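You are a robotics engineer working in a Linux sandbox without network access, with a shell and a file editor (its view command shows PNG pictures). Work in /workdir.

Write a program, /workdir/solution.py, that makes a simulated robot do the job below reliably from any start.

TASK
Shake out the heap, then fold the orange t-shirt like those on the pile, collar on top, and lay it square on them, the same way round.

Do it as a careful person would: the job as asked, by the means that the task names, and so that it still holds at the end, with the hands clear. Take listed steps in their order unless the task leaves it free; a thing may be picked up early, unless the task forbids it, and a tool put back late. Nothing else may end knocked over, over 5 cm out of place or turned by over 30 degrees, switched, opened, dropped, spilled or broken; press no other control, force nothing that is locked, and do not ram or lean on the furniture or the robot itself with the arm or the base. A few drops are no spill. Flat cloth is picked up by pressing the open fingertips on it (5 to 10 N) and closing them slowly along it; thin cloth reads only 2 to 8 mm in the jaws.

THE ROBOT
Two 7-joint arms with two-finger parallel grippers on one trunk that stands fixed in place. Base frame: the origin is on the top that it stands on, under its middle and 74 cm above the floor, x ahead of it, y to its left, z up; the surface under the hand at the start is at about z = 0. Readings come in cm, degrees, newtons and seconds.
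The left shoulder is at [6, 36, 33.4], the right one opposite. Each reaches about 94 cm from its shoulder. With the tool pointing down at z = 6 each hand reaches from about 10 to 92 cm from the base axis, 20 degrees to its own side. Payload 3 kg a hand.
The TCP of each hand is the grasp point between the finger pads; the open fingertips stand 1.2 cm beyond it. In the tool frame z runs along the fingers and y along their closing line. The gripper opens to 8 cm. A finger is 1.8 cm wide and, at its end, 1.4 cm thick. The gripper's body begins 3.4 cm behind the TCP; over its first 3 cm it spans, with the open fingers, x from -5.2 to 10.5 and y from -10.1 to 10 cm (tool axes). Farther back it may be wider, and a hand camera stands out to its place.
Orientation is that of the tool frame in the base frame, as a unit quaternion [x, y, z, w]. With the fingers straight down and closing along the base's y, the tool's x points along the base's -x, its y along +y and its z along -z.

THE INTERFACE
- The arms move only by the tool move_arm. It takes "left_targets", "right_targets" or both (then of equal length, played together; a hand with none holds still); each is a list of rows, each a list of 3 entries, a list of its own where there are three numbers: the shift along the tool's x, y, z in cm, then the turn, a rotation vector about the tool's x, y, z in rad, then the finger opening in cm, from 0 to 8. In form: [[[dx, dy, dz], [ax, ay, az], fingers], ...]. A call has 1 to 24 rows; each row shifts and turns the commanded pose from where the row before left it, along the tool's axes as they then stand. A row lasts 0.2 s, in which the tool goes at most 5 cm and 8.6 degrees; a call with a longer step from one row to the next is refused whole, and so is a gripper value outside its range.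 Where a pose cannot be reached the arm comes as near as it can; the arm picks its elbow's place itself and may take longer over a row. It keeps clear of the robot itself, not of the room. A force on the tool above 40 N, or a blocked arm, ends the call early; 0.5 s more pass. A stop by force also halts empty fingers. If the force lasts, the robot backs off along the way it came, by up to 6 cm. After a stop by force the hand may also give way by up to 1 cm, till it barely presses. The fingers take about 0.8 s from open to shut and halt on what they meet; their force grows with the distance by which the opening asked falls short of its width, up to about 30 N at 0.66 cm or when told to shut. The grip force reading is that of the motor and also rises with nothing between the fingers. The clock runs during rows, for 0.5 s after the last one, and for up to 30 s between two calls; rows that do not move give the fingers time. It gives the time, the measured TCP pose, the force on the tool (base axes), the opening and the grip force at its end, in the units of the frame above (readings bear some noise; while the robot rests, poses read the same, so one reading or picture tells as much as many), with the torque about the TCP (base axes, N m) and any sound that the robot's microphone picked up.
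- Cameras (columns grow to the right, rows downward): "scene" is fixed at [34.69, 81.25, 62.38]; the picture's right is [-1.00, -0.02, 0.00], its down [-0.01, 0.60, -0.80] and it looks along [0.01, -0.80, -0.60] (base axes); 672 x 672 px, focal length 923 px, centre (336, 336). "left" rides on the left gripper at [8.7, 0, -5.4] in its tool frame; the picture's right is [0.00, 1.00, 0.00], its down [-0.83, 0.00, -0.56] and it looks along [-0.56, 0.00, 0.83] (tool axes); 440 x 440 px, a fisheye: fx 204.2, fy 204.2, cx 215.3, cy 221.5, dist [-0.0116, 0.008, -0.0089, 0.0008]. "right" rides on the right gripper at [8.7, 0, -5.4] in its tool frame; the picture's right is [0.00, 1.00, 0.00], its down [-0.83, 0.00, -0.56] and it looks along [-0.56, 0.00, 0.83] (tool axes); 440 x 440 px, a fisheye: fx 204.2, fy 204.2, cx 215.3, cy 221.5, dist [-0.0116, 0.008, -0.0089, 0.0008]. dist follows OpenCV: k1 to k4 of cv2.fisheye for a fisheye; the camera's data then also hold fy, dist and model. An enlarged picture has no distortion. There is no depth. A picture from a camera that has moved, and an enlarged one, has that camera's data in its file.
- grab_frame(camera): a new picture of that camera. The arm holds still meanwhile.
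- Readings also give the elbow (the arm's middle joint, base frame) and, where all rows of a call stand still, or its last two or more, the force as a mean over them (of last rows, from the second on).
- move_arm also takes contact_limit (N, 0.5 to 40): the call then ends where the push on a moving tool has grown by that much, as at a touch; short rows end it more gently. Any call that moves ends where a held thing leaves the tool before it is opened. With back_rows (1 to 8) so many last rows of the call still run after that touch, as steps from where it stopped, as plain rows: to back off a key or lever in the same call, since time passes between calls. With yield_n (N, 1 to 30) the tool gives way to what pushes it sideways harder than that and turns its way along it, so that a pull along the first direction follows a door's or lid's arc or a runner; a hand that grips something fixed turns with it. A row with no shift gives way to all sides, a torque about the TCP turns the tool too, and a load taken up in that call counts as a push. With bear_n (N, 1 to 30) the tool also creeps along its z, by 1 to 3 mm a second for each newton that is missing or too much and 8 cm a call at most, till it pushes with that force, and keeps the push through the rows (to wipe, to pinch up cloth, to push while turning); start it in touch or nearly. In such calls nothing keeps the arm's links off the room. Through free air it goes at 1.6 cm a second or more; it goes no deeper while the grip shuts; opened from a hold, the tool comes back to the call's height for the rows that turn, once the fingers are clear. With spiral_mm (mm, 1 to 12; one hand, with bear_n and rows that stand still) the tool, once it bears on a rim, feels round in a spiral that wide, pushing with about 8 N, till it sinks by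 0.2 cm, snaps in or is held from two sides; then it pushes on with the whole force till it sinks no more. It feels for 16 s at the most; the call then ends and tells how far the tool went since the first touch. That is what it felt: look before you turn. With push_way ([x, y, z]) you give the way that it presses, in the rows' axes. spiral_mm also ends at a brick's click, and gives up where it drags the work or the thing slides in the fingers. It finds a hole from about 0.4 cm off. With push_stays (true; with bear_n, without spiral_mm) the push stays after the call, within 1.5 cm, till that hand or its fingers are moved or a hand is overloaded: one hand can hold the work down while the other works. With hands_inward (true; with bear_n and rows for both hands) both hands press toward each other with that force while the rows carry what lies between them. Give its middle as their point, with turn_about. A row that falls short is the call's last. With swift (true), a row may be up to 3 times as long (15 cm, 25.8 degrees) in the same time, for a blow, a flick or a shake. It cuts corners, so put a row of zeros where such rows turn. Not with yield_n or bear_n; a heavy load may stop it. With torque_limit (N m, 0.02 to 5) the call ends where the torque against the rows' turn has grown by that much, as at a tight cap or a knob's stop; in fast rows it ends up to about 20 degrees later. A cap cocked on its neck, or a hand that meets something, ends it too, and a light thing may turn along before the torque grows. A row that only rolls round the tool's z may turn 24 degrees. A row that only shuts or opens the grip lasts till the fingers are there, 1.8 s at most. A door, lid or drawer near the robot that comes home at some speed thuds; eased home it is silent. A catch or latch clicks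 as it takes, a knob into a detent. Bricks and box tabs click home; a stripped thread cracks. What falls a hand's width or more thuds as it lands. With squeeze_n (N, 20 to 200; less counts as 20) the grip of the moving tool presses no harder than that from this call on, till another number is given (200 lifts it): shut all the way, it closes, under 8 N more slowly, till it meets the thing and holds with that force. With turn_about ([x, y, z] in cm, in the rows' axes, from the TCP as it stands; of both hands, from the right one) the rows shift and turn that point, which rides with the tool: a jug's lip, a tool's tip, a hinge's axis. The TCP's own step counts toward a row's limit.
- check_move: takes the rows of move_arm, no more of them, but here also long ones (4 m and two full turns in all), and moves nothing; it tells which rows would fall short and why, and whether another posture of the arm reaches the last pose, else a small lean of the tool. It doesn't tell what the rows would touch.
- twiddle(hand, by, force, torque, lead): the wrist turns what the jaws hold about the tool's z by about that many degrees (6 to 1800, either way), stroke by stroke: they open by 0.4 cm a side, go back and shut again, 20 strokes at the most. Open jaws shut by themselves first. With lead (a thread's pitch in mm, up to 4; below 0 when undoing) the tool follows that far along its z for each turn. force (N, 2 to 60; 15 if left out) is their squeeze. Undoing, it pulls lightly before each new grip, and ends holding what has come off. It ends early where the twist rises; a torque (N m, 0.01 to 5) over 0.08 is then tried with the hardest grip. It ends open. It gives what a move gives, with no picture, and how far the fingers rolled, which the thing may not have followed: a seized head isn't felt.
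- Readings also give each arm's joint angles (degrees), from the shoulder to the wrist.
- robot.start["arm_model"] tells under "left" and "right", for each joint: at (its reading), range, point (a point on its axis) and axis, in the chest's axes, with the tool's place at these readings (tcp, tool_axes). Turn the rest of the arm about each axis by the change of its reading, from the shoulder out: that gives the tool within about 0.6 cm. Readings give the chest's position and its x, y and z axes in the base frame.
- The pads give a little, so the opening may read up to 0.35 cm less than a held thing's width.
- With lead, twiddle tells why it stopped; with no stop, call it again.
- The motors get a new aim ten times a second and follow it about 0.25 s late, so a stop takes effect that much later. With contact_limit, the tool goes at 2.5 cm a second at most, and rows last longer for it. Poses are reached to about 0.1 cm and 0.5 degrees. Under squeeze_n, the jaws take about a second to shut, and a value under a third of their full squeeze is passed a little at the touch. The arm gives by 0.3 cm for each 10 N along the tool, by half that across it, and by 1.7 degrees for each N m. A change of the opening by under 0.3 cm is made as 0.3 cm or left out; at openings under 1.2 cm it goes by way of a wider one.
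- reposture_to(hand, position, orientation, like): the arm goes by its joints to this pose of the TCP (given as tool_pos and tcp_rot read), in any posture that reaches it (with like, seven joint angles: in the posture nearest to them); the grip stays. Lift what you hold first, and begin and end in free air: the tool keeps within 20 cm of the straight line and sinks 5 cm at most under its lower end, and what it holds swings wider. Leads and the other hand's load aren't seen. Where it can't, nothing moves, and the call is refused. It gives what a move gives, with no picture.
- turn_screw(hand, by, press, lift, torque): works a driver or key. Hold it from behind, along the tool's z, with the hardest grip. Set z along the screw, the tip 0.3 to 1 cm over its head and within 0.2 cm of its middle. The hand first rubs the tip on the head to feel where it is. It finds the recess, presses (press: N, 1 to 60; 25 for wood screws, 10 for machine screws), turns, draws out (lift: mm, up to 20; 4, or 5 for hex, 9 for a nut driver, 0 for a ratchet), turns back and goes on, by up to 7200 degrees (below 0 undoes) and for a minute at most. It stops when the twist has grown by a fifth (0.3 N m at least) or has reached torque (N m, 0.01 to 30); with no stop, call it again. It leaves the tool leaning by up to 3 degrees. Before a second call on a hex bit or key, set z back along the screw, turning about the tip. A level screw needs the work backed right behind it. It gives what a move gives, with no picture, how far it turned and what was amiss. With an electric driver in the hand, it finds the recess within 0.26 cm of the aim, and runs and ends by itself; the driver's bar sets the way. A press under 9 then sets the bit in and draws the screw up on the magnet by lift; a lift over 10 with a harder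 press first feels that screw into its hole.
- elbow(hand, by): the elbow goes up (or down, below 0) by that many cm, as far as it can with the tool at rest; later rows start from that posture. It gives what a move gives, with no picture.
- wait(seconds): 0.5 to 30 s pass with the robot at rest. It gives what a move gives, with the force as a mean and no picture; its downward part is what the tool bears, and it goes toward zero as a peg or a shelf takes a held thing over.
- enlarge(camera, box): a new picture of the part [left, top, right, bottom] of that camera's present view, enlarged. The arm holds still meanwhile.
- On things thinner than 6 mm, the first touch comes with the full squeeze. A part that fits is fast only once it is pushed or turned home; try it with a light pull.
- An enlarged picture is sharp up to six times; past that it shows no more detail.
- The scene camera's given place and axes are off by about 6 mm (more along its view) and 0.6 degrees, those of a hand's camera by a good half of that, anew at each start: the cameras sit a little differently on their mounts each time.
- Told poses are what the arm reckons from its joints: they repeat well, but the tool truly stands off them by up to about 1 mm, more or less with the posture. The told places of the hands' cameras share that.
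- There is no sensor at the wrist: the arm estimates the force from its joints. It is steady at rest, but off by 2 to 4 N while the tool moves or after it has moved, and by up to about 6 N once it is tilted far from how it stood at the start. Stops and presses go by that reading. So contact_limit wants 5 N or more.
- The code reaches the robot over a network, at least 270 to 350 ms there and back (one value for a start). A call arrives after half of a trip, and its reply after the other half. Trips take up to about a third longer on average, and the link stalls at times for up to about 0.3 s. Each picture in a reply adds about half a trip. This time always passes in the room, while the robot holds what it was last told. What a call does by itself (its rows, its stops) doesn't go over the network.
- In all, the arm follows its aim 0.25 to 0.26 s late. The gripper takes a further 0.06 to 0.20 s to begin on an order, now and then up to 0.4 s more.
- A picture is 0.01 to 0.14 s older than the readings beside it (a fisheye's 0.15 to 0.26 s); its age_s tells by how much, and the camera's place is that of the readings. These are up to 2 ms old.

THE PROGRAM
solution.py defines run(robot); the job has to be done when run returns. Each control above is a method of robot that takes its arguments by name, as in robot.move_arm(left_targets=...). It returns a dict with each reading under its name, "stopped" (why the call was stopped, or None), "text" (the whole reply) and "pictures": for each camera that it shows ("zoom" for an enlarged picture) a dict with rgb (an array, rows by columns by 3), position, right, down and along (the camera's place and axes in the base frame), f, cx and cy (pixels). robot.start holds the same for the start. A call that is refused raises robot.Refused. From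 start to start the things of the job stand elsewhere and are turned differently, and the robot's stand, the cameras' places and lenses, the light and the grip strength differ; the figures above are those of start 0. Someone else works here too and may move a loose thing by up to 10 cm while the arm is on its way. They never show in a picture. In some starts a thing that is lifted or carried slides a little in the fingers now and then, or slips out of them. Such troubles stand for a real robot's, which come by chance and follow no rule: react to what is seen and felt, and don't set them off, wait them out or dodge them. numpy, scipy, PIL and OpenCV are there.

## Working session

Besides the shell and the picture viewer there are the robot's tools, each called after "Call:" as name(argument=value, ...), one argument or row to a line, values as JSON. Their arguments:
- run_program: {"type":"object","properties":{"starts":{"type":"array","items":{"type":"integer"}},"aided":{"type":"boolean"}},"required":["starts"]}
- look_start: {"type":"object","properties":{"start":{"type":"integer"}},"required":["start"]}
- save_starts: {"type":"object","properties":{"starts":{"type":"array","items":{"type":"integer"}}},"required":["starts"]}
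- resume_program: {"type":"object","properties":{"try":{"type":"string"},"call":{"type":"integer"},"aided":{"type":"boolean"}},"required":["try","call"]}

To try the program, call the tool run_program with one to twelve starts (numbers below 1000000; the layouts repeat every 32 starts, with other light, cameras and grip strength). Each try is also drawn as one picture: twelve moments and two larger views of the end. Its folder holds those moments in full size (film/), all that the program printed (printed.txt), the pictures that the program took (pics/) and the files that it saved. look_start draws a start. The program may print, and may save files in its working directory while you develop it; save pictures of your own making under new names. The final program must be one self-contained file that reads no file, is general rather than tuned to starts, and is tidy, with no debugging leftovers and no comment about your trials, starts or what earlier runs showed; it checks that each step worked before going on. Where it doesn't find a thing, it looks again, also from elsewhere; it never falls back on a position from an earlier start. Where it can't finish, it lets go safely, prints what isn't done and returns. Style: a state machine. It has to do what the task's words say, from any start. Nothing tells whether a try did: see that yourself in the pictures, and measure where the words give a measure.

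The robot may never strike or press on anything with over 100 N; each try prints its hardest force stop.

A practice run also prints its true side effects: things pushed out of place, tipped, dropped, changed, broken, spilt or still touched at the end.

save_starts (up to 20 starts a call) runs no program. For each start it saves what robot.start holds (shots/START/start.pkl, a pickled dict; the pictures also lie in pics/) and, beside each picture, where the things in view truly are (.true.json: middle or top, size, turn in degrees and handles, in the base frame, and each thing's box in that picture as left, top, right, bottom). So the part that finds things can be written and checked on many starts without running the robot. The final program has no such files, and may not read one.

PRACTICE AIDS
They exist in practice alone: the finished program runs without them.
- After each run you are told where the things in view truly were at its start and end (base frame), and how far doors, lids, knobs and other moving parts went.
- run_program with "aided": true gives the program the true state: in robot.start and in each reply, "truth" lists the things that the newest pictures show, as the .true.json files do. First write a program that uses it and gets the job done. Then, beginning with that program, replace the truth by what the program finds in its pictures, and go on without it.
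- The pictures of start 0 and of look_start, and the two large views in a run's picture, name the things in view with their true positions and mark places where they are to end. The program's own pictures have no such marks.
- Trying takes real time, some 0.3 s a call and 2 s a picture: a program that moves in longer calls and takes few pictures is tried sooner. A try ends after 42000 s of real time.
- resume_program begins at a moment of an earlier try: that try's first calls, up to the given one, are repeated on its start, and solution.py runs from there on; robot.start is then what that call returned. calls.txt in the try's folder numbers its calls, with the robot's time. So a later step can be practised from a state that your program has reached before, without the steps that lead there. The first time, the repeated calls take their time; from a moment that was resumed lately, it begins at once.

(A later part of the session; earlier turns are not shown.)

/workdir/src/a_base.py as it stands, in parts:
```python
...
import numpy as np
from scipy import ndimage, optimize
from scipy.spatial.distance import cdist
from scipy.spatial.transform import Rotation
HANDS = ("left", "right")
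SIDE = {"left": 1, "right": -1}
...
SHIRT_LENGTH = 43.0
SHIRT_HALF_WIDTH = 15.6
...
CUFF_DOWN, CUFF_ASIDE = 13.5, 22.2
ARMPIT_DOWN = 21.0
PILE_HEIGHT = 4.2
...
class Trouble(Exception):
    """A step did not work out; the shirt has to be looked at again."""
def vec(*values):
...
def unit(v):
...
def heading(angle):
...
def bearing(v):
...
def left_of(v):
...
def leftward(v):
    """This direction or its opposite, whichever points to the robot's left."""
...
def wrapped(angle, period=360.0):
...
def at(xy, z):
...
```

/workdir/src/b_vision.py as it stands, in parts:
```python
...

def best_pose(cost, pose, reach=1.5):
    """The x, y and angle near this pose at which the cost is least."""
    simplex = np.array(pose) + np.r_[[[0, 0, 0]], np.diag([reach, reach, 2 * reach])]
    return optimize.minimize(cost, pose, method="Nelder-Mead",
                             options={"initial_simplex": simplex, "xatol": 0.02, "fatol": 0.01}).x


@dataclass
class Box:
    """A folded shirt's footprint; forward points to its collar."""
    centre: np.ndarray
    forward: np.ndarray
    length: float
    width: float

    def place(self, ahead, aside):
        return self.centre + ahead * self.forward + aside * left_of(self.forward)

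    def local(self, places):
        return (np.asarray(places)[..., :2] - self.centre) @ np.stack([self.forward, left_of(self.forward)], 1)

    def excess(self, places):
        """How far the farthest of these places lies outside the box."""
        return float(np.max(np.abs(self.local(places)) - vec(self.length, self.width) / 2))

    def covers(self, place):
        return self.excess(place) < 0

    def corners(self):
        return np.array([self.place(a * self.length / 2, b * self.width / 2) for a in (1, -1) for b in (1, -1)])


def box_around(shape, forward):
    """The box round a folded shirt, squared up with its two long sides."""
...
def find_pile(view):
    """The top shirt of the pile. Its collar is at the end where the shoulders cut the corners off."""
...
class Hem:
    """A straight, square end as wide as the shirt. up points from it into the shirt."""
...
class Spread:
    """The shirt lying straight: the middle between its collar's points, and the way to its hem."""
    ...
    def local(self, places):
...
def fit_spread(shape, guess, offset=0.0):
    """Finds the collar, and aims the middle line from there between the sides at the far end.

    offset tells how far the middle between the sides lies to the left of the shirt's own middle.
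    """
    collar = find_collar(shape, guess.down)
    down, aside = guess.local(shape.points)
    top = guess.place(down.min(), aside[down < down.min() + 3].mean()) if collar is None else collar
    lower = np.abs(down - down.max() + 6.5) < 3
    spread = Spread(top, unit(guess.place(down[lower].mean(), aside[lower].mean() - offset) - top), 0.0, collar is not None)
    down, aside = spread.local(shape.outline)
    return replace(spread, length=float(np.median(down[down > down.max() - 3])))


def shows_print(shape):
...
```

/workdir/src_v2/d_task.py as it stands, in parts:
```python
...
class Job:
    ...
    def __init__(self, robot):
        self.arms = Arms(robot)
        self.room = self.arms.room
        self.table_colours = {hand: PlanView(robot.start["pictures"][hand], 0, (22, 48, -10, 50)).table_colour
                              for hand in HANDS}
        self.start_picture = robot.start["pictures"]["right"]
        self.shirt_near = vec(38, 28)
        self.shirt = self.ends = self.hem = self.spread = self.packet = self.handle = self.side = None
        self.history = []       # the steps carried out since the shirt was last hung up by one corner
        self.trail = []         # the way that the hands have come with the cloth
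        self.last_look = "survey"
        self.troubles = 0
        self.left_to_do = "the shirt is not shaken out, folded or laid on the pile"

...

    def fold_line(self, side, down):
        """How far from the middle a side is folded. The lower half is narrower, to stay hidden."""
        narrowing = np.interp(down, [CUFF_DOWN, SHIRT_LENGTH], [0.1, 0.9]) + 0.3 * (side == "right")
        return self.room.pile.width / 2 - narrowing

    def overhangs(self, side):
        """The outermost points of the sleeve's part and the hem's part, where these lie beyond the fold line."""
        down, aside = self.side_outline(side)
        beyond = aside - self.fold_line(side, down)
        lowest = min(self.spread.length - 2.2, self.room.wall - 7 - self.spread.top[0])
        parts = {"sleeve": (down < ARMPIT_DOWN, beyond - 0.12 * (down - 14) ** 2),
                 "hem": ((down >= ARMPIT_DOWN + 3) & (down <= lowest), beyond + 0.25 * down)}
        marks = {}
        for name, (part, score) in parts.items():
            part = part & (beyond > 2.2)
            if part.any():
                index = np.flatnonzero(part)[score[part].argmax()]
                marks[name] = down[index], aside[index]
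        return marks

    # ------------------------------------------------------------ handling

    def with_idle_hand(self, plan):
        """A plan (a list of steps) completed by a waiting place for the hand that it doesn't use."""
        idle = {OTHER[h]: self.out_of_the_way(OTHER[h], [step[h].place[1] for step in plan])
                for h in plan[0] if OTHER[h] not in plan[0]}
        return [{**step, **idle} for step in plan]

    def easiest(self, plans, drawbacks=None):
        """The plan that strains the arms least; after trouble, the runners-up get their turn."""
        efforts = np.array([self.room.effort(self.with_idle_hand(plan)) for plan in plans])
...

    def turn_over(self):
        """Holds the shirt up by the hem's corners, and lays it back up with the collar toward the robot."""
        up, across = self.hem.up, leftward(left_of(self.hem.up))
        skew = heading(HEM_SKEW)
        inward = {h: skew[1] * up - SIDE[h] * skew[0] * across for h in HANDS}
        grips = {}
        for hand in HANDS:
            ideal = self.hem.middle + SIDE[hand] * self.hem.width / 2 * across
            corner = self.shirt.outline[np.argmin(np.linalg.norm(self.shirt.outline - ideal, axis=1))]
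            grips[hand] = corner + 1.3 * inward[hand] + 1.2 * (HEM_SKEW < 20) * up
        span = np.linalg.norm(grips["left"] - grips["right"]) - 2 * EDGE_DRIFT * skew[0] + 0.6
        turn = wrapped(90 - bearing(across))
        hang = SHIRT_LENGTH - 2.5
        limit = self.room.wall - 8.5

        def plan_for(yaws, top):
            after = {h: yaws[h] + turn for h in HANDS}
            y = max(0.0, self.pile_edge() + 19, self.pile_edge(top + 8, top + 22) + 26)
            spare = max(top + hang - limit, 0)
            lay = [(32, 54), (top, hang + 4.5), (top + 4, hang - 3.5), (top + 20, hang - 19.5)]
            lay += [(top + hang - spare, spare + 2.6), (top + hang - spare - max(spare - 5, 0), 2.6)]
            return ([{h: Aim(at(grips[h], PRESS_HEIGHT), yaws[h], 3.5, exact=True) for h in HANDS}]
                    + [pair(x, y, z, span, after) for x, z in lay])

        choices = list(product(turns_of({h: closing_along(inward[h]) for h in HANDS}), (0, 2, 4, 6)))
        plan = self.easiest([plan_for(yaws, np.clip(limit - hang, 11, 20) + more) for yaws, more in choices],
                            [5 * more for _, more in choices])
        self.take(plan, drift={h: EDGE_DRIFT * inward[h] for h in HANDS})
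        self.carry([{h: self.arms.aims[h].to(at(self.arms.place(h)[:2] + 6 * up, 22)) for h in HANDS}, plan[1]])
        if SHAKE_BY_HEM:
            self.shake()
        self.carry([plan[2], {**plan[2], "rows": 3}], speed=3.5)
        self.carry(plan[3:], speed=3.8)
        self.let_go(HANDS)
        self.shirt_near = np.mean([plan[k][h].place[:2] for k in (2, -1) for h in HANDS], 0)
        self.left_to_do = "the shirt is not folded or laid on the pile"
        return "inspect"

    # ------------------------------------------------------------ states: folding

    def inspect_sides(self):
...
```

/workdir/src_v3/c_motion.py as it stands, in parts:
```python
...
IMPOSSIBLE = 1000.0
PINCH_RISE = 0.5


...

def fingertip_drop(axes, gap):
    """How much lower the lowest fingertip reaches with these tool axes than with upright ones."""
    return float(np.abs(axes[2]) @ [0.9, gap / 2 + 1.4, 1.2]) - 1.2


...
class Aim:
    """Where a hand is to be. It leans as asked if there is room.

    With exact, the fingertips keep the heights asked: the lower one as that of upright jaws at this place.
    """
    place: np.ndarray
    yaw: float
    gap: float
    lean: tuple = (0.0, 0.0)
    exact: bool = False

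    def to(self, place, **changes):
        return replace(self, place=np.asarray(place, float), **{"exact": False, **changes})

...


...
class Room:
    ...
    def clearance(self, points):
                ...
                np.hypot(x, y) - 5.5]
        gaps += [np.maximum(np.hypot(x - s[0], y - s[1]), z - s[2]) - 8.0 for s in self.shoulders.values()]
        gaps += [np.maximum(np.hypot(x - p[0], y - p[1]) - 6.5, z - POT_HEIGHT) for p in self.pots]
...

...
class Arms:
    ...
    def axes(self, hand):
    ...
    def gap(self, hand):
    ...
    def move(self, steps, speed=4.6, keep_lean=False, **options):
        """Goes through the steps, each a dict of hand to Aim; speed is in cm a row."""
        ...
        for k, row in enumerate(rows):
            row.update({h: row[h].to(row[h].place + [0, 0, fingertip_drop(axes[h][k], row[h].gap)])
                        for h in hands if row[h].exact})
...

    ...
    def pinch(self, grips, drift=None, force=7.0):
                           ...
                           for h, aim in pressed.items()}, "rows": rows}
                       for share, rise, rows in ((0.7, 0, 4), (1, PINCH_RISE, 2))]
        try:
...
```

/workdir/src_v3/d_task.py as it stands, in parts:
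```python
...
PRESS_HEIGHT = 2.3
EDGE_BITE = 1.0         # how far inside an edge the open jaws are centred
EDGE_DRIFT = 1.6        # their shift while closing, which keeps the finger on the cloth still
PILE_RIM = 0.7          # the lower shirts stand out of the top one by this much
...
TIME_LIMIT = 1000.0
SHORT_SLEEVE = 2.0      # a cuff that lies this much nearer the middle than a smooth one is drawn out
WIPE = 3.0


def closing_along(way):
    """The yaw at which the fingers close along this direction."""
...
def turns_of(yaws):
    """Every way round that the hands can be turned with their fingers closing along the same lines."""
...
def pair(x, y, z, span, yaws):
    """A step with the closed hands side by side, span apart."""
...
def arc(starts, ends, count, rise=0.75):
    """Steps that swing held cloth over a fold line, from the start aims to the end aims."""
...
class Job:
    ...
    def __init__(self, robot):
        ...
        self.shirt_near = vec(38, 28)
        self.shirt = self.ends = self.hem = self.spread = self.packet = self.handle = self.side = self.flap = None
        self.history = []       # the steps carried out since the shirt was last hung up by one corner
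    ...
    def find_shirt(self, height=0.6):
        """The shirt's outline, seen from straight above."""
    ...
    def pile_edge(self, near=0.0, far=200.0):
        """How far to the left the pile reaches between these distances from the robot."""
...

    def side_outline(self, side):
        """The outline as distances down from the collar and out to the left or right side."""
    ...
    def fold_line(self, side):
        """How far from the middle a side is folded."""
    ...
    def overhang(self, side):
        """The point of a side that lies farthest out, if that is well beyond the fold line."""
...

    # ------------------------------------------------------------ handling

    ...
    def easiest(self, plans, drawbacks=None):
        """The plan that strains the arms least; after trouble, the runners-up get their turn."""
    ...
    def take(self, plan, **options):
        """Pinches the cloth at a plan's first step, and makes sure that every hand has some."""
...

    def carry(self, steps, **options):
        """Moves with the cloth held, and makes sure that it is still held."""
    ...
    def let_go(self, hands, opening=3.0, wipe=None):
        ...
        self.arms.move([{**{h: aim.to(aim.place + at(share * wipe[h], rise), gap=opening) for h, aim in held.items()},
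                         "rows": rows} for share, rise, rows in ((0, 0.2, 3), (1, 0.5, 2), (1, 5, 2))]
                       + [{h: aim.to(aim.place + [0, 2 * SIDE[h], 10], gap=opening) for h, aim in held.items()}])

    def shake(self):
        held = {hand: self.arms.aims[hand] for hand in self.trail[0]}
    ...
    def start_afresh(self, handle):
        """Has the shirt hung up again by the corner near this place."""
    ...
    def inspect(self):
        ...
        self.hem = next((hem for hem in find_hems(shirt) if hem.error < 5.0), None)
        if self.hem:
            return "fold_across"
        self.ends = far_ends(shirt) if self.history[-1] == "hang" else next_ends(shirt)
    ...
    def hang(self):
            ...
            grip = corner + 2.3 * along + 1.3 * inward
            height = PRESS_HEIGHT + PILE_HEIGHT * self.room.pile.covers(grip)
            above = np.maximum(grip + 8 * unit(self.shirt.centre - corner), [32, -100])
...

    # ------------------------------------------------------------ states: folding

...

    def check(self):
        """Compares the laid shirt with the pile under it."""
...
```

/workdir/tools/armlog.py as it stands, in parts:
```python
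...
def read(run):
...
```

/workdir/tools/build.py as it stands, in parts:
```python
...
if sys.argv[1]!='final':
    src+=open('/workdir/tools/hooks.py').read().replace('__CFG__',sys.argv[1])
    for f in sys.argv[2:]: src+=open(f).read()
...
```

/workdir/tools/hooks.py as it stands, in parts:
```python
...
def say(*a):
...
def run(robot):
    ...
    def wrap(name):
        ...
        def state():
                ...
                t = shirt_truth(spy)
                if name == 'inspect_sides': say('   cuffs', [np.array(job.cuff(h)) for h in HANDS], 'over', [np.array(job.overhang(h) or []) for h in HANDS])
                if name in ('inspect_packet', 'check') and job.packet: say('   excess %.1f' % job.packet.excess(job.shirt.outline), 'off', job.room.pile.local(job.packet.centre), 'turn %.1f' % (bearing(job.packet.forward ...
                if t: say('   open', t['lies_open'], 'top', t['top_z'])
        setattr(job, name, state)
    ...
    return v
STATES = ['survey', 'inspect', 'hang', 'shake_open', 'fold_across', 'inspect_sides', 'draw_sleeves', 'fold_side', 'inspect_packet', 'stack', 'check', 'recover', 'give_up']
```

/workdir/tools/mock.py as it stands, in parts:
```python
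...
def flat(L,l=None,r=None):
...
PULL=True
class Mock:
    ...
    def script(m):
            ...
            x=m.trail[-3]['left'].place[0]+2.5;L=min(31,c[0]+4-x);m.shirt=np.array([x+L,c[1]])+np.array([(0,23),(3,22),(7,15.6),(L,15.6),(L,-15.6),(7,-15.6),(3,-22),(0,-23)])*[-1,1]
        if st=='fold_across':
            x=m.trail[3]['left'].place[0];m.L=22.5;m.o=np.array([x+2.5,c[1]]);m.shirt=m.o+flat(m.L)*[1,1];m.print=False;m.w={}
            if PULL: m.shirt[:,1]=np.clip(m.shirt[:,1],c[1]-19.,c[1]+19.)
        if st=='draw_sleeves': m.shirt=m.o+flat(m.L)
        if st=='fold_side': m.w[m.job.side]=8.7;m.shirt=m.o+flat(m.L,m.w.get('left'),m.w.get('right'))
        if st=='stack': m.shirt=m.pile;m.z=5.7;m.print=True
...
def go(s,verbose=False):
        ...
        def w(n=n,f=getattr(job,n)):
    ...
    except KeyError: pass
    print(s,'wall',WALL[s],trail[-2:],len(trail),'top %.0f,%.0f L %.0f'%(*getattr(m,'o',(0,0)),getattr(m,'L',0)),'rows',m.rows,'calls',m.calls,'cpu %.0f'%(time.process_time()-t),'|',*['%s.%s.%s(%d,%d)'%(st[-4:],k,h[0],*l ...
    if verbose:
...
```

View /workdir/viz/a.png

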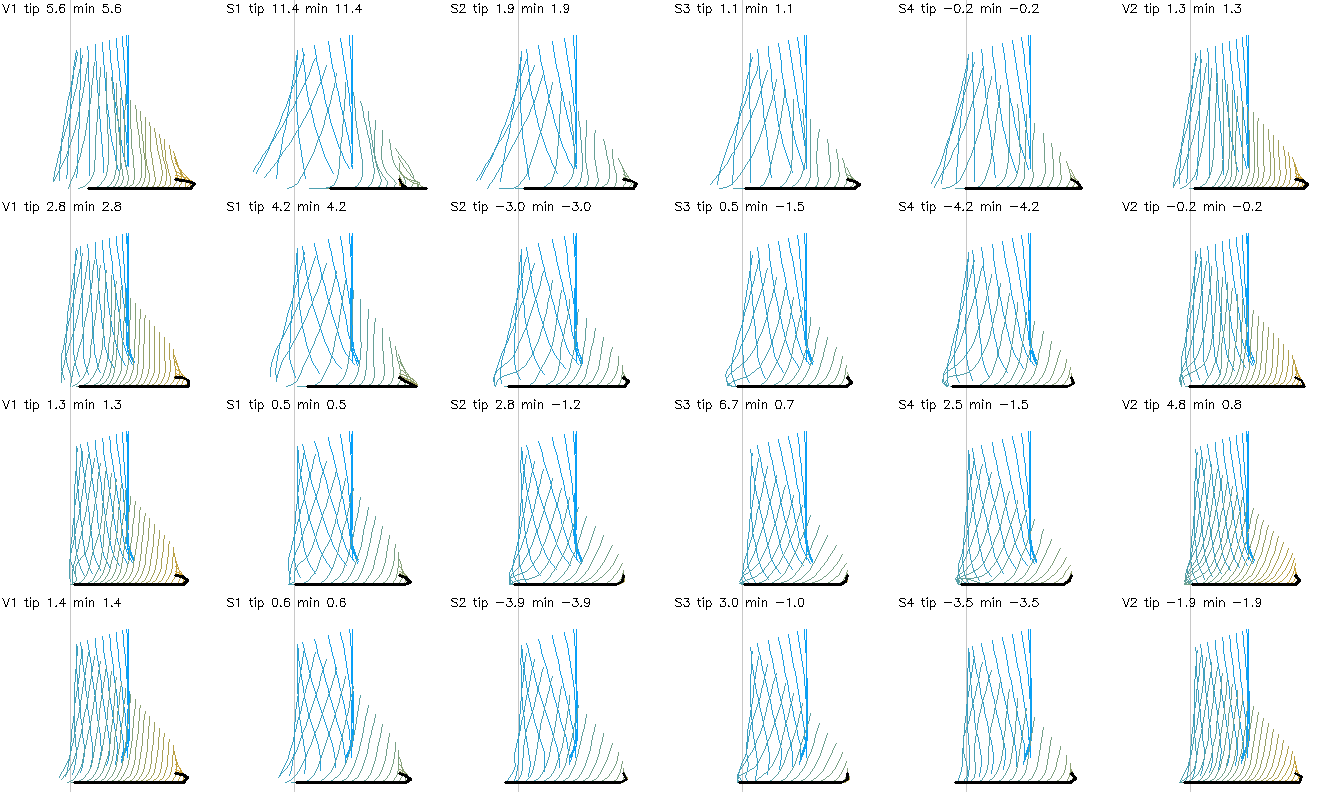

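```bash
cd /workdir; python3 - <<'E'
p='src/b_vision.py'; s=open(p).read()
s=''.join(l for l in s.splitlines(True) if 'DEBUG' not in l)
a=s.index("def best_pose("); b=s.index("@dataclass\nclass Box")
s=s[:a]+s[b:]
s=s.replace('''    top = guess.place(down.min(), aside[down < down.min() + 3].mean()) if collar is None else collar
''','''    top = collar
    if collar is None:
        top = guess.place(down.min(), 0 if guess.collar_shows else aside[down < down.min() + 3].mean())
''')
s=s.replace('''    spread = Spread(top, unit(guess.place(down[lower].mean(), aside[lower].mean() - offset) - top), 0.0, collar is not None)
''','''    end = guess.place(down[lower].mean(), aside[lower].mean() - offset)
    spread = Spread(top, unit(end - top), collar_shows=guess.collar_shows or collar is not None)
''')
s=s.replace('''    width: float
    error: float
''','''    width: float
    error: float = 0.0
    length: float = SHIRT_LENGTH    # of the cloth from there to the collar
''')
open(p,'w').write(s)

p='src/a_base.py'; s=open(p).read()
s=s.replace("from scipy import ndimage, optimize\n","from scipy import ndimage\n")
open(p,'w').write(s)

p='src/c_motion.py'; s=open(p).read()
s=s.replace("PINCH_RISE = 0.5\n","")
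s=s.replace("(1, PINCH_RISE, 2)","(1, 0.5, 2)")
s=s.replace("z - s[2]) - 8.0 for s","z - s[2]) - 10.0 for s")
a=s.index("def fingertip_drop("); b=s.index("@dataclass\nclass Aim")
s=s[:a]+'''def lean_allowance(axes, gap):
    """The shift that lets leaning jaws start as high as upright ones, and press their way down to the same place."""
    drop = float(np.abs(axes[2]) @ [0.9, gap / 2 + 1.4, 1.2]) - 1.2
    up = -axes[:, 2]
    return at(up[:2] * (1.2 + (0.55 + drop) / up[2]), drop)


'''+s[b:]
s=s.replace("row[h].place + [0, 0, fingertip_drop(axes[h][k], row[h].gap)])","row[h].place + lean_allowance(axes[h][k], row[h].gap))")
s=s.replace("With exact, the fingertips keep the heights asked: the lower one as that of upright jaws at this place.","With exact, it is about to pinch: its fingertips are to meet the cloth where those of upright jaws would.")
open(p,'w').write(s)

p='src/d_task.py'; s=open(p).read()
s=s.replace('''SHORT_SLEEVE = 2.0      # a cuff that lies this much nearer the middle than a smooth one is drawn out
WIPE = 3.0
''','''SWIFT_LAY = False
SHAKE_BY_HEM = True
''')
s=s.replace("self.spread = self.packet = self.handle = self.side = self.flap = None","self.spread = self.packet = self.handle = self.side = None")
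a=s.index("    def side_outline("); b=s.index("    # ------------------------------------------------------------ handling")
s=s[:a]+'''    def fold_line(self, side, down):
        """How far from the middle a side is folded. The lower half is a little narrower, to stay hidden."""
        narrowing = np.interp(down, [CUFF_DOWN, SHIRT_LENGTH], [0.1, 0.55]) + 0.3 * (side == "right")
        return self.room.pile.width / 2 - narrowing

    def lowest_grip(self):
        """How far down the shirt its sides are taken: over the turned-back hem, and clear of the wall."""
        length = self.spread.length
        return min(length - max(2.5, (SHIRT_LENGTH - length) / 2), self.room.wall - 7 - self.spread.top[0])

    def edge(self, side, ideal, first, last):
        """Of the points between first and last that lie about farthest out on a side, the one nearest to ideal.

        All are distances down from the collar; the point comes as its distances down and out.
        """
        down, aside = self.spread.local(self.shirt.outline)
        aside = np.where((down > first) & (down < last), SIDE[side] * aside, -100)
        index = np.argmin(np.abs(down - ideal) - 0.5 * aside + 100 * (aside < aside.max() - 3))
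        return down[index], aside[index]

    def cuff(self, side):
        return self.edge(side, CUFF_DOWN, 0, ARMPIT_DOWN)

    def overhangs(self, side):
        """Where to take the sleeve's part and the hem's part of a side, if they lie well beyond the fold line."""
        lowest = self.lowest_grip()
        points = [self.cuff(side), self.edge(side, lowest, ARMPIT_DOWN + 3, lowest + 0.3)]
        return [(down, aside) for down, aside in points if aside > self.fold_line(side, down) + 2.0]

'''+s[b:]

a=s.index("    def carry("); b=s.index("    def shake(self)")
s=s[:a]+'''    def carry(self, steps, slack=1.5, **options):
        """Moves with the cloth held, to within slack of the last step, and makes sure that it is still held."""
        hands = list(self.trail[0])
        self.trail += [{h: step[h] for h in hands} for step in steps]
        try:
            self.arms.move(steps, **options)
        except Trouble:
            if any(np.linalg.norm(self.arms.place(h) - steps[-1][h].place) > slack for h in hands):
                raise
        if any(self.arms.gap(hand) < 0.05 for hand in hands):
            raise Trouble("the cloth slipped out of the fingers")

    def let_go(self, hands, opening=3.0):
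        """Opens the hands, and draws them back along their fingers."""
        arms, self.trail = self.arms, []
        arms.move([{**{h: arms.aims[h].to(arms.place(h) - back * arms.axes(h)[:, 2], gap=opening) for h in hands},
                    "rows": rows} for back, rows in ((0.2, 3), (0.6, 2), (9, 3))], keep_lean=True)

'''+s[b:]
s=s.replace('''        if self.hem:
            return "fold_across"''','''        if self.hem:
            return "turn_over"''')
s=s.replace("height = PRESS_HEIGHT + PILE_HEIGHT * self.room.pile.covers(grip)","height = PRESS_HEIGHT + 1.0 * bool(self.history) + PILE_HEIGHT * self.room.pile.covers(grip)")

a=s.index("    # ------------------------------------------------------------ states: folding"); b=s.index("    def check(self)")
s=s[:a]+'''    def turn_over(self):
        """Shakes the shirt by the hem's corners, and spreads it back up with the collar toward the robot."""
        up, across = self.hem.up, leftward(left_of(self.hem.up))
        inward = {h: unit(up - SIDE[h] * across) for h in HANDS}
        grips = {}
        for hand in HANDS:
            ideal = self.hem.middle + SIDE[hand] * self.hem.width / 2 * across
            corner = self.shirt.outline[np.argmin(np.linalg.norm(self.shirt.outline - ideal, axis=1))]
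            grips[hand] = corner + 1.3 * inward[hand]
        span = np.linalg.norm(grips["left"] - grips["right"]) - EDGE_DRIFT
        turn = wrapped(90 - bearing(across))
        hang, far = self.hem.length - 2.5, min(self.room.wall - 7.5, 60)

        def plan_for(yaws, near):
            after = {h: yaws[h] + turn for h in HANDS}
            y = max(0.0, self.pile_edge() + 19, self.pile_edge(near + 10, near + 26) + 26)
            # The collar swings in, and touches down gently while the hands are already drawing away.
            swing = [(18, 12), (18, 8), (0, 3), (4.4, 1.5), (8.4, -1), (12, -4.2)]
            if SWIFT_LAY:
                swing = [(18, 12), (18, 8), (0, 3), (0, 2.5), (7.5, -0.5), (14, -6)]
            lay = [(near + x, hang + z) for x, z in swing]
            # What there is no room for is turned back at the hem.
            spare = max(near + hang + 0.8 - far, 0)
            lay += [(far, 2.6 + spare), (far - max(spare - 3, 0), 2.6)]
            return ([{h: Aim(at(grips[h], PRESS_HEIGHT), yaws[h], 3.5, exact=True) for h in HANDS}]
                    + [pair(x, y, z, span, after) for x, z in lay])

        nearest = max(9.0, far - hang - 6.8)
        choices = list(product(turns_of({h: closing_along(inward[h]) for h in HANDS}), (0, 1.5, 3, 5, 8)))
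        plan = self.easiest([plan_for(yaws, nearest + more) for yaws, more in choices],
                            [5 * more for _, more in choices])
        self.take(plan, drift={h: EDGE_DRIFT * inward[h] for h in HANDS})
        self.carry([{h: self.arms.aims[h].to(at(self.arms.place(h)[:2] + 6 * up, 22), gap=0.0) for h in HANDS},
                    plan[1]])
        if SHAKE_BY_HEM:
            self.shake()
        self.carry([plan[2], {**plan[2], "rows": 2}])
        if SWIFT_LAY:
            self.carry(plan[3:], speed=9.5, swift=True)
        else:
            self.carry(plan[3:], speed=4.8)
        self.let_go(HANDS)
        self.spread = Spread(np.mean([plan[3][h].place[:2] for h in HANDS], 0) + [3, 0], vec(1, 0))
        self.shirt_near = self.spread.place(SHIRT_LENGTH / 2, 0)
        self.left_to_do = "the shirt is not folded or laid on the pile"
        return "inspect_sides"

    # ------------------------------------------------------------ states: folding

    def inspect_sides(self):
        """Looks at the shirt lying back up, and chooses whether to lay it anew, to smooth it, or what to fold."""
        since_laid = list(takewhile(lambda step: step != "turn_over", self.history[::-1]))
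        folds = {side: since_laid.count(f"fold_side {side}") for side in HANDS}
        shirt = self.find_shirt(0.6 + 0.15 * sum(map(bool, folds.values())))
        reach = {side: self.fold_line(side, SHIRT_LENGTH) if folds[side] else SHIRT_HALF_WIDTH - 0.5 for side in HANDS}
        self.spread = spread = fit_spread(shirt, self.spread, (reach["left"] - reach["right"]) / 2)
        self.shirt_near = spread.place(spread.length / 2, 0)
        if shows_print(shirt) and not since_laid:
            return self.start_afresh(spread.place(CUFF_DOWN, CUFF_ASIDE))
        if spread.length < 30 or abs(bearing(spread.down)) > 20 or self.troubles > 3:
            return self.start_afresh(spread.place(CUFF_DOWN, -CUFF_ASIDE))
        if not since_laid:
            shortest = min(self.cuff(side)[1] for side in HANDS)
            if not (spread.collar_shows and shortest > SHIRT_HALF_WIDTH + 1) and self.history.count("turn_over") < 3:
                length = min(spread.length, self.room.wall - 6 - spread.top[0])
                self.hem = Hem(spread.place(length, 0), -spread.down, 2 * SHIRT_HALF_WIDTH, length=length + 2)
                return "turn_over"
            if shortest < CUFF_ASIDE - 1 and not self.troubles:
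                return "draw_sleeves"
        for self.side in HANDS:
            if self.overhangs(self.side) and folds[self.side] < 3:
                return "fold_side"
        return "fold_hem"

    def edge_plans(self, moves, height):
        """Plans for hands that each take a point of a side's edge to a new distance from the middle."""
        place = self.spread.place
        return [[{h: Aim(at(place(down, SIDE[side] * (aside - EDGE_BITE)), PRESS_HEIGHT), yaws[h], 3.5, exact=True)
                  for h, (side, down, aside, _) in moves.items()},
                 {h: Aim(at(place(down, SIDE[side] * goal), height), yaws[h], 0.0)
                  for h, (side, down, _, goal) in moves.items()}]
                for yaws in turns_of(dict.fromkeys(moves, bearing(self.spread.down)))]

    def draw_sleeves(self):
        """Takes both cuffs, and draws them apart until the cloth between them is taut."""
        cuffs = {side: self.cuff(side) for side in HANDS}
        plan = self.easiest(self.edge_plans({h: (h, down, aside, max(aside, CUFF_ASIDE + 0.5) - EDGE_BITE - EDGE_DRIFT)
                                             for h, (down, aside) in cuffs.items()}, 2.6))
        self.take(plan, drift={h: -EDGE_DRIFT * SIDE[h] * left_of(self.spread.down) for h in HANDS})
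        self.carry([{h: self.arms.aims[h].to(at(self.arms.place(h), 2.6), gap=0.0) for h in HANDS}], keep_lean=True)
        with suppress(Trouble):
            self.arms.move(plan[1:], speed=0.45, keep_lean=True, contact_limit=6)
        self.let_go(HANDS)
        return "inspect_sides"

    def fold_side(self):
        """Folds what lies beyond one side's fold line onto the back, one hand at the cuff and one at the hem."""
        moves = []
        for down, aside in self.overhangs(self.side):
            line, held = self.fold_line(self.side, down), aside - EDGE_BITE - EDGE_DRIFT
            moves.append((self.side, down, aside, min(2 * line - held, line - 3)))
        crews = [dict(zip(hands, moves)) for count in range(1, len(moves) + 1) for hands in permutations(HANDS, count)]
        plans = [plan for crew in crews for plan in self.edge_plans(crew, 2.6 if self.side == "left" else 3.0)]
        plan = self.easiest(plans, [80 * (len(moves) - len(plan[0])) for plan in plans])
        self.take(plan, drift=dict.fromkeys(plan[0], -EDGE_DRIFT * SIDE[self.side] * left_of(self.spread.down)))
        self.carry(arc(self.arms.aims, plan[1], 8))
        self.let_go(plan[0])
        return "inspect_sides"

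    def fold_hem(self):
        """Takes the strip by its two folded edges near the hem, and folds the lower half up over the back."""
        spread = self.spread
        outward = {h: SIDE[h] * left_of(spread.down) for h in HANDS}

        def drifts(yaw):
            closing = heading(yaw + 90)
            return {h: -closing * np.sign(closing @ outward[h]) for h in HANDS}

        def plan_for(yaws, down):
            edges = {h: self.edge(h, down, down - 1, down + 1)[1] for h in HANDS}
            drift = drifts(yaws["left"])
            end_down = 2 * self.room.pile.length + 7.6 - down
            end_aside = min(sum(edges.values()), self.room.pile.width) / 2 - 1.4
            return [{h: Aim(at(spread.place(down - drift[h] @ spread.down, SIDE[h] * (edges[h] - 1.0)), 2.7), yaws[h],
                            3.5, tuple(10 * outward[h]), exact=True) for h in HANDS},
                    {h: Aim(at(spread.place(end_down, SIDE[h] * end_aside), 4.2), yaws[h], 0.0,
                            tuple(10 * outward[h] + 15 * spread.down)) for h in HANDS}]

        lowest = min(spread.length - 2.8, self.room.wall - 7.5 - spread.top[0])
        choices = [(yaws, less) for skew, less in product((-42, 42, -28, 28), (0, 1.5, 3))
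                   for yaws in turns_of(dict.fromkeys(HANDS, bearing(spread.down) + skew))]
        plan = self.easiest([plan_for(yaws, lowest - less) for yaws, less in choices],
                            [3 * less for _, less in choices])
        self.take(plan, drift=drifts(plan[0]["left"].yaw))
        self.carry(arc(self.arms.aims, plan[1], 14), speed=4.0)
        self.let_go(HANDS, 2.5)
        self.shirt_near = spread.place(self.room.pile.length / 2, 0)
        self.left_to_do = "the shirt is folded but not laid on the pile"
        return "inspect_packet"

    # ------------------------------------------------------------ states: laying it on the pile

    def inspect_packet(self):
        """Measures the pile once more, and the folded shirt lying face down."""
        with suppress(Trouble):
            self.find_pile()
        pile, shirt = self.room.pile, self.find_shirt(1.3)
        self.packet = packet = box_around(shirt, -self.spread.down)
        if pile.covers(packet.centre):
            return "check"
        if packet.length > 30 and self.history.count("fold_hem") < 3:
            return "inspect_sides"
        if (abs(packet.length - pile.length - PILE_RIM) < 3.5 and abs(packet.width - pile.width) < 4
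                and packet.excess(shirt.outline) < 4 and self.troubles <= 3):
            return "stack"
        return self.start_afresh(packet.place(packet.length / 2, packet.width / 2))

    def stack(self):
        """Lifts the folded shirt by its fold, and lays it on the pile collar first, which turns its front up."""
        packet, pile = self.packet, self.room.pile
        floor = PILE_HEIGHT * pile.covers(packet.centre)
        span, hang, splay = 13.4, packet.length - 0.5, 8
        fold, across = packet.place(1.6 - packet.length / 2, 0), leftward(left_of(packet.forward))
        turn = wrapped(bearing(pile.forward) - bearing(packet.forward), 180)

        def over_pile(ahead, z, yaws):
            places = {h: pile.place(ahead - pile.length / 2, SIDE[h] * (span / 2 + 0.2)) for h in HANDS}
            reach = np.linalg.norm(places["left"] - self.room.shoulders["left"][:2])
            cramped = max(places["left"][0] - self.room.wall + 8, places["right"][0] - self.room.wall + 8,
                          1.3 * (reach - 88), 0)
            return {h: Aim(at(places[h] - cramped * pile.forward, PILE_HEIGHT + z), yaws[h] + turn, 0.0,
                           tuple(splay * SIDE[h] * left_of(pile.forward))) for h in HANDS}

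        def plan_for(yaws, early):
            grips = {h: Aim(at(fold + SIDE[h] * span / 2 * across, floor + 2.8), yaws[h], 6.0,
                            tuple(splay * SIDE[h] * across - (5 if floor else 10) * packet.forward), exact=True)
                     for h in HANDS}
            lift = [{h: aim.to(at(aim.place[:2] + back * packet.forward + 0.2 * SIDE[h] * across, z), gap=0.0,
                               lean=tuple(splay * SIDE[h] * across)) for h, aim in grips.items()}
                    for back, z in ((4, floor + 10), (9, floor + 19), (6, PILE_HEIGHT + hang + 3))]
            lay = [(hang + 2.5, hang + 3), (hang + 1.5, hang + 0.3), (hang - 2.5, hang - 2.2), (hang - 9, hang - 9),
                   (6.2 + early, 5.6 + early), (3.4 + early, 3.2 + early)]
            return [grips] + lift + [over_pile(ahead, z, yaws) for ahead, z in lay]

        choices = list(product(turns_of(dict.fromkeys(HANDS, closing_along(packet.forward))), (0, 1.3, 2.6, 4)))
        plan = self.easiest([plan_for(*choice) for choice in choices], [5 * early for _, early in choices])
        self.take(plan, drift=dict.fromkeys(HANDS, 2.6 * packet.forward), force=9.0)
        self.carry(plan[1:5], speed=4.0)
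        self.carry(plan[5:], slack=4.0, speed=3.0)
        self.shirt_near, self.last_look = pile.centre, "check"
        self.let_go(HANDS, 3.5)
        return "check"

'''+s[b:]
open(p,'w').write(s)

p='tools/hooks.py'; s=open(p).read()
s=s.replace("[np.array(job.overhang(h) or []) for h in HANDS]","[np.array(job.overhangs(h)).ravel() for h in HANDS]")
s=s.replace("'fold_across', 'inspect_sides', 'draw_sleeves', 'fold_side',","'turn_over', 'inspect_sides', 'draw_sleeves', 'fold_side', 'fold_hem',")
s=s.replace("if t: say('   open', t['lies_open'], 'top', t['top_z'])","if t and name in job.LOOKING_STATES: say('   open', t['lies_open'], 'top', t['top_z'], 'neck', t.get('neck'))")
open(p,'w').write(s)
p='tools/mock.py'; s=open(p).read()
s=s.replace("'fold_across', 'inspect_sides', 'draw_sleeves', 'fold_side',","'turn_over', 'inspect_sides', 'draw_sleeves', 'fold_side', 'fold_hem',")
a=s.index("        if st=='fold_across':"); b=s.index("        if st=='draw_sleeves'")
s=s[:a]+'''        if st=='turn_over':
            x=m.trail[5]['left'].place[0];tip=max(x+3,c[0]-38.3);m.L=min((43.3+c[0]-tip)/2,WALL[m.s]-3.5-tip);m.o=np.array([tip,c[1]-1]);m.shirt=m.o+flat(m.L)*[1,1];m.print=False;m.w={};m.T=x
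            if PULL: m.shirt[:,1]=np.clip(m.shirt[:,1],c[1]-19.,c[1]+19.)
        if st=='fold_hem': m.shirt=m.o+flat(21.5,8.4,8.4)
'''+s[b:]
s=s.replace("m.w[m.job.side]=8.7;","m.w[m.job.side]=8.3;m.crew=getattr(m,'crew','')+' '+''.join(h[0] for h in sorted(m.rel,key=lambda h:m.rel[h][0]));")
s=s.replace("'top %.0f,%.0f L %.0f'%(*getattr(m,'o',(0,0)),getattr(m,'L',0))","'T %.1f top %.0f,%.0f L %.0f'%(getattr(m,'T',0),*getattr(m,'o',(0,0)),getattr(m,'L',0)),getattr(m,'crew','')")
open(p,'w').write(s)
E
time bash tools/mockall.sh 420
```

```text
0 wall 65 ['stack', 'check'] 18 T 10.2 top 19,-1 L 41  rl lr rows 654 calls 86 cpu 12 | over.rel.l(-20,-15) over.rel.r(-20,15) side.rel.r(0,-30) _hem.pin.r(10,-20) _hem.rel.r(25,-25) tack.pin.r(10,-30) tack.rel.r(25,-20)
1 wall 65 ['stack', 'check'] 18 T 10.2 top 19,-1 L 41  rl lr rows 687 calls 87 cpu 12 | over.rel.l(-20,-15) over.rel.r(-20,15) side.rel.r(0,-30) _hem.rel.l(20,10) _hem.rel.r(30,-25) tack.pin.r(10,-30) tack.rel.l(20,15) tack.rel.r(25,-30)
2 wall 65 ['stack', 'check'] 18 T 10.2 top 19,-1 L 41  rl lr rows 705 calls 88 cpu 13 | hang.pin.l(10,-20) over.rel.l(-20,-15) over.rel.r(-20,15) side.rel.r(0,-30) _hem.rel.l(20,10) _hem.rel.r(30,-25) tack.pin.r(10,-30) tack.rel.r(-45,-25)
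3 wall 75 ['stack', 'check'] 18 T 12.7 top 22,-1 L 41  rl lr rows 616 calls 84 cpu 12 | _hem.pin.r(15,-20) _hem.rel.r(25,-25) tack.pin.r(10,-30)
4 wall 70 ['stack', 'check'] 18 T 12.7 top 22,-1 L 41  rl lr rows 613 calls 83 cpu 12 | _hem.pin.r(10,-25) _hem.rel.r(15,-30) tack.pin.r(10,-30) tack.rel.r(15,-20)
5 wall 65 ['stack', 'check'] 18 T 10.2 top 19,-1 L 41  rl lr rows 686 calls 87 cpu 12 | over.rel.l(-20,-15) over.rel.r(-20,15) side.rel.r(0,-30) _hem.rel.l(20,10) _hem.rel.r(30,-25) tack.pin.r(10,-30) tack.rel.r(15,-20)
6 wall 75 ['stack', 'check'] 18 T 12.7 top 22,-1 L 41  rl lr rows 618 calls 83 cpu 12 | _hem.pin.r(15,-20) _hem.rel.r(25,-25) tack.pin.r(10,-30) tack.rel.l(20,25)
7 wall 65 ['stack', 'check'] 18 T 10.2 top 19,2 L 41  rl lr rows 706 calls 87 cpu 12 | over.rel.l(-20,-20) over.rel.r(-20,15) side.rel.r(0,-30) _hem.rel.l(20,15) _hem.rel.r(20,-30) tack.pin.r(10,-30) tack.rel.r(15,-20)
8 wall 70 ['stack', 'check'] 18 T 12.7 top 22,2 L 41  rl lr rows 625 calls 84 cpu 12 | _hem.pin.l(10,20) _hem.pin.r(-10,-30) _hem.rel.r(20,-30) tack.pin.r(10,-30) tack.rel.l(35,10) tack.rel.r(25,-25)
9 wall 55 ['stack', 'check'] 18 T 9.0 top 12,-1 L 39  rl lr rows 673 calls 86 cpu 11 | hang.pin.l(20,-10) over.pin.l(25,25) over.pin.r(-20,20) over.rel.l(-20,-15) over.rel.r(-20,20) eves.pin.l(25,0) eves.pin.r(25,0) eves.rel.l(25,0) eves.rel.r(25,0) side.rel.r(0,-35) _hem.pin.l(10,25) _hem.rel.l(20,10) _hem.rel.r(20,-30) tack.pin.r(15,-30) tack.rel.l(25,15)
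10 wall 60 ['stack', 'check'] 18 T 9.0 top 14,-1 L 41  lr lr rows 694 calls 88 cpu 12 | over.rel.l(-20,-15) over.rel.r(-20,15) side.rel.r(0,-25) _hem.pin.r(10,-25) _hem.rel.l(20,10) _hem.rel.r(20,-30) tack.pin.r(10,-30) tack.rel.r(20,-10)
fold_side: the left hand has no room for its next move
11 wall 50 ['fold_s', 'recove'] 12 T 9.0 top 12,-1 L 34  rows 408 calls 52 cpu 8 | hang.pin.l(10,-20) open.rel.l(-10,-20) open.rel.r(-10,20) over.pin.l(-25,-25) over.pin.r(30,-30) eves.pin.l(25,0) eves.pin.r(25,0) eves.rel.l(25,0) eves.rel.r(25,0)
12 wall 75 ['stack', 'check'] 18 T 12.7 top 22,-1 L 41  rl lr rows 620 calls 83 cpu 13 | _hem.pin.r(15,-20) _hem.rel.r(25,-25) tack.pin.r(10,-30) tack.rel.l(-15,25)
13 wall 65 ['stack', 'check'] 18 T 10.2 top 19,-1 L 41  rl lr rows 639 calls 85 cpu 12 | over.rel.l(-20,-15) over.rel.r(-20,15) side.rel.r(0,-30) _hem.pin.r(10,-20) _hem.rel.l(20,10) _hem.rel.r(20,-30) tack.pin.r(10,-30) tack.rel.r(15,-25)
14 wall 75 ['stack', 'check'] 18 T 12.7 top 22,10 L 41  rl lr rows 648 calls 85 cpu 12 | open.pin.l(0,-25) _hem.pin.r(20,-20) _hem.rel.l(20,10) _hem.rel.r(30,-30) tack.pin.r(15,-30) tack.rel.r(25,-20)
15 wall 75 ['stack', 'check'] 18 T 12.7 top 22,-1 L 41  rl lr rows 619 calls 84 cpu 12 | _hem.pin.r(15,-20) _hem.rel.r(25,-25) tack.pin.r(10,-30) tack.rel.r(10,-20)
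16 wall 70 ['stack', 'check'] 18 T 12.7 top 22,4 L 41  rl lr rows 666 calls 85 cpu 11 | open.pin.l(0,-25) _hem.pin.l(10,20) _hem.rel.r(30,-25) tack.rel.r(5,-25)
17 wall 65 ['stack', 'check'] 18 T 10.2 top 19,-1 L 41  rl lr rows 658 calls 86 cpu 12 | over.rel.l(-20,-15) over.rel.r(-20,15) side.rel.r(0,-30) _hem.pin.r(10,-20) _hem.rel.l(20,10) _hem.rel.r(30,-25) tack.pin.r(10,-30) tack.rel.r(20,-25)
18 wall 55 ['stack', 'check'] 18 T 9.0 top 12,4 L 39  rl lr rows 715 calls 87 cpu 12 | over.pin.l(25,25) over.pin.r(-20,20) over.rel.l(-20,-20) over.rel.r(-20,15) eves.pin.l(30,0) eves.rel.l(30,0) side.pin.r(0,25) _hem.rel.l(20,10) _hem.rel.r(15,-35) tack.pin.r(15,-30) tack.rel.r(30,-10)
19 wall 65 ['stack', 'check'] 18 T 10.2 top 19,-1 L 41  rl lr rows 618 calls 83 cpu 13 | over.rel.l(-20,-15) over.rel.r(-20,15) side.rel.r(0,-30) _hem.rel.l(20,10) _hem.rel.r(30,-25) tack.pin.r(10,-50) tack.rel.r(5,-25)
20 wall 65 ['stack', 'check'] 18 T 10.2 top 19,-1 L 41  rl lr rows 692 calls 87 cpu 13 | over.rel.l(-20,-15) over.rel.r(-20,15) side.rel.r(0,-30) _hem.pin.r(10,-20) _hem.rel.r(30,-25) tack.pin.r(10,-30)
21 wall 65 ['stack', 'check'] 18 T 10.2 top 19,1 L 41  lr lr rows 702 calls 88 cpu 13 | over.rel.l(-20,-20) over.rel.r(-20,15) side.pin.r(-20,-10) side.rel.r(0,-30) _hem.pin.l(10,20) _hem.rel.r(25,-25) tack.pin.r(10,-30) tack.rel.l(25,15) tack.rel.r(30,-20)
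22 wall 75 ['stack', 'check'] 18 T 12.7 top 22,-1 L 41  rl lr rows 615 calls 83 cpu 12 | _hem.pin.r(15,-20) _hem.rel.r(25,-25) tack.pin.r(10,-30) tack.rel.l(-10,20)
23 wall 75 ['stack', 'check'] 18 T 12.7 top 22,-1 L 41  rl lr rows 612 calls 83 cpu 12 | _hem.pin.r(15,-20) _hem.rel.r(25,-25) tack.pin.r(10,-30) tack.rel.r(15,-20)
24 wall 75 ['stack', 'check'] 18 T 12.7 top 22,1 L 41  rl lr rows 620 calls 84 cpu 12 | _hem.pin.r(15,-20) _hem.rel.r(25,-25) tack.pin.r(10,-30) tack.rel.r(20,-25)
25 wall 65 ['stack', 'check'] 18 T 10.2 top 19,-1 L 41  rl lr rows 654 calls 86 cpu 12 | over.rel.l(-20,-15) over.rel.r(-20,15) side.rel.r(0,-30) _hem.rel.l(20,10) _hem.rel.r(30,-25) tack.pin.r(10,-30) tack.rel.r(10,-25)
26 wall 65 ['stack', 'check'] 18 T 10.2 top 19,-1 L 41  rl lr rows 647 calls 85 cpu 12 | over.rel.l(-20,-15) over.rel.r(-20,15) side.rel.r(0,-30) _hem.rel.l(20,10) _hem.rel.r(30,-25) tack.pin.r(10,-30) tack.rel.r(20,-30)
27 wall 75 ['stack', 'check'] 18 T 12.7 top 22,-1 L 41  rl lr rows 614 calls 83 cpu 13 | _hem.pin.r(15,-20) _hem.rel.l(20,10) _hem.rel.r(30,-25) tack.pin.r(10,-30) tack.rel.l(10,20)
28 wall 75 ['stack', 'check'] 18 T 12.7 top 22,-1 L 41  rl lr rows 618 calls 84 cpu 13 | _hem.pin.r(15,-20) _hem.rel.r(25,-25) tack.pin.r(10,-30)
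fold_side: the left hand has no room for its next move
29 wall 50 ['fold_s', 'recove'] 12 T 9.0 top 12,-1 L 34  rows 406 calls 52 cpu 8 | hang.pin.l(15,-20) open.rel.l(-10,-20) open.rel.r(-10,20) over.pin.l(-25,-25) over.pin.r(30,-30) eves.pin.l(25,0) eves.pin.r(25,0) eves.rel.l(25,0) eves.rel.r(25,0)
30 wall 55 ['stack', 'check'] 18 T 9.0 top 12,13 L 39  rl rl rows 721 calls 89 cpu 12 | open.pin.l(0,-25) open.rel.l(-10,-20) over.pin.l(30,30) over.pin.r(-20,20) over.rel.l(-15,-20) over.rel.r(-20,10) eves.pin.l(40,0) eves.rel.l(40,0) _hem.pin.l(10,20) _hem.rel.l(20,15) tack.pin.r(15,-30) tack.rel.r(40,-20)
31 wall 75 ['stack', 'check'] 18 T 12.7 top 22,-1 L 41  rl lr rows 621 calls 84 cpu 12 | _hem.pin.r(15,-20) _hem.rel.r(25,-25) tack.pin.r(10,-30) tack.rel.r(15,-25)
real	3m14.655s
user	6m19.146s
sys	0m4.687s
```

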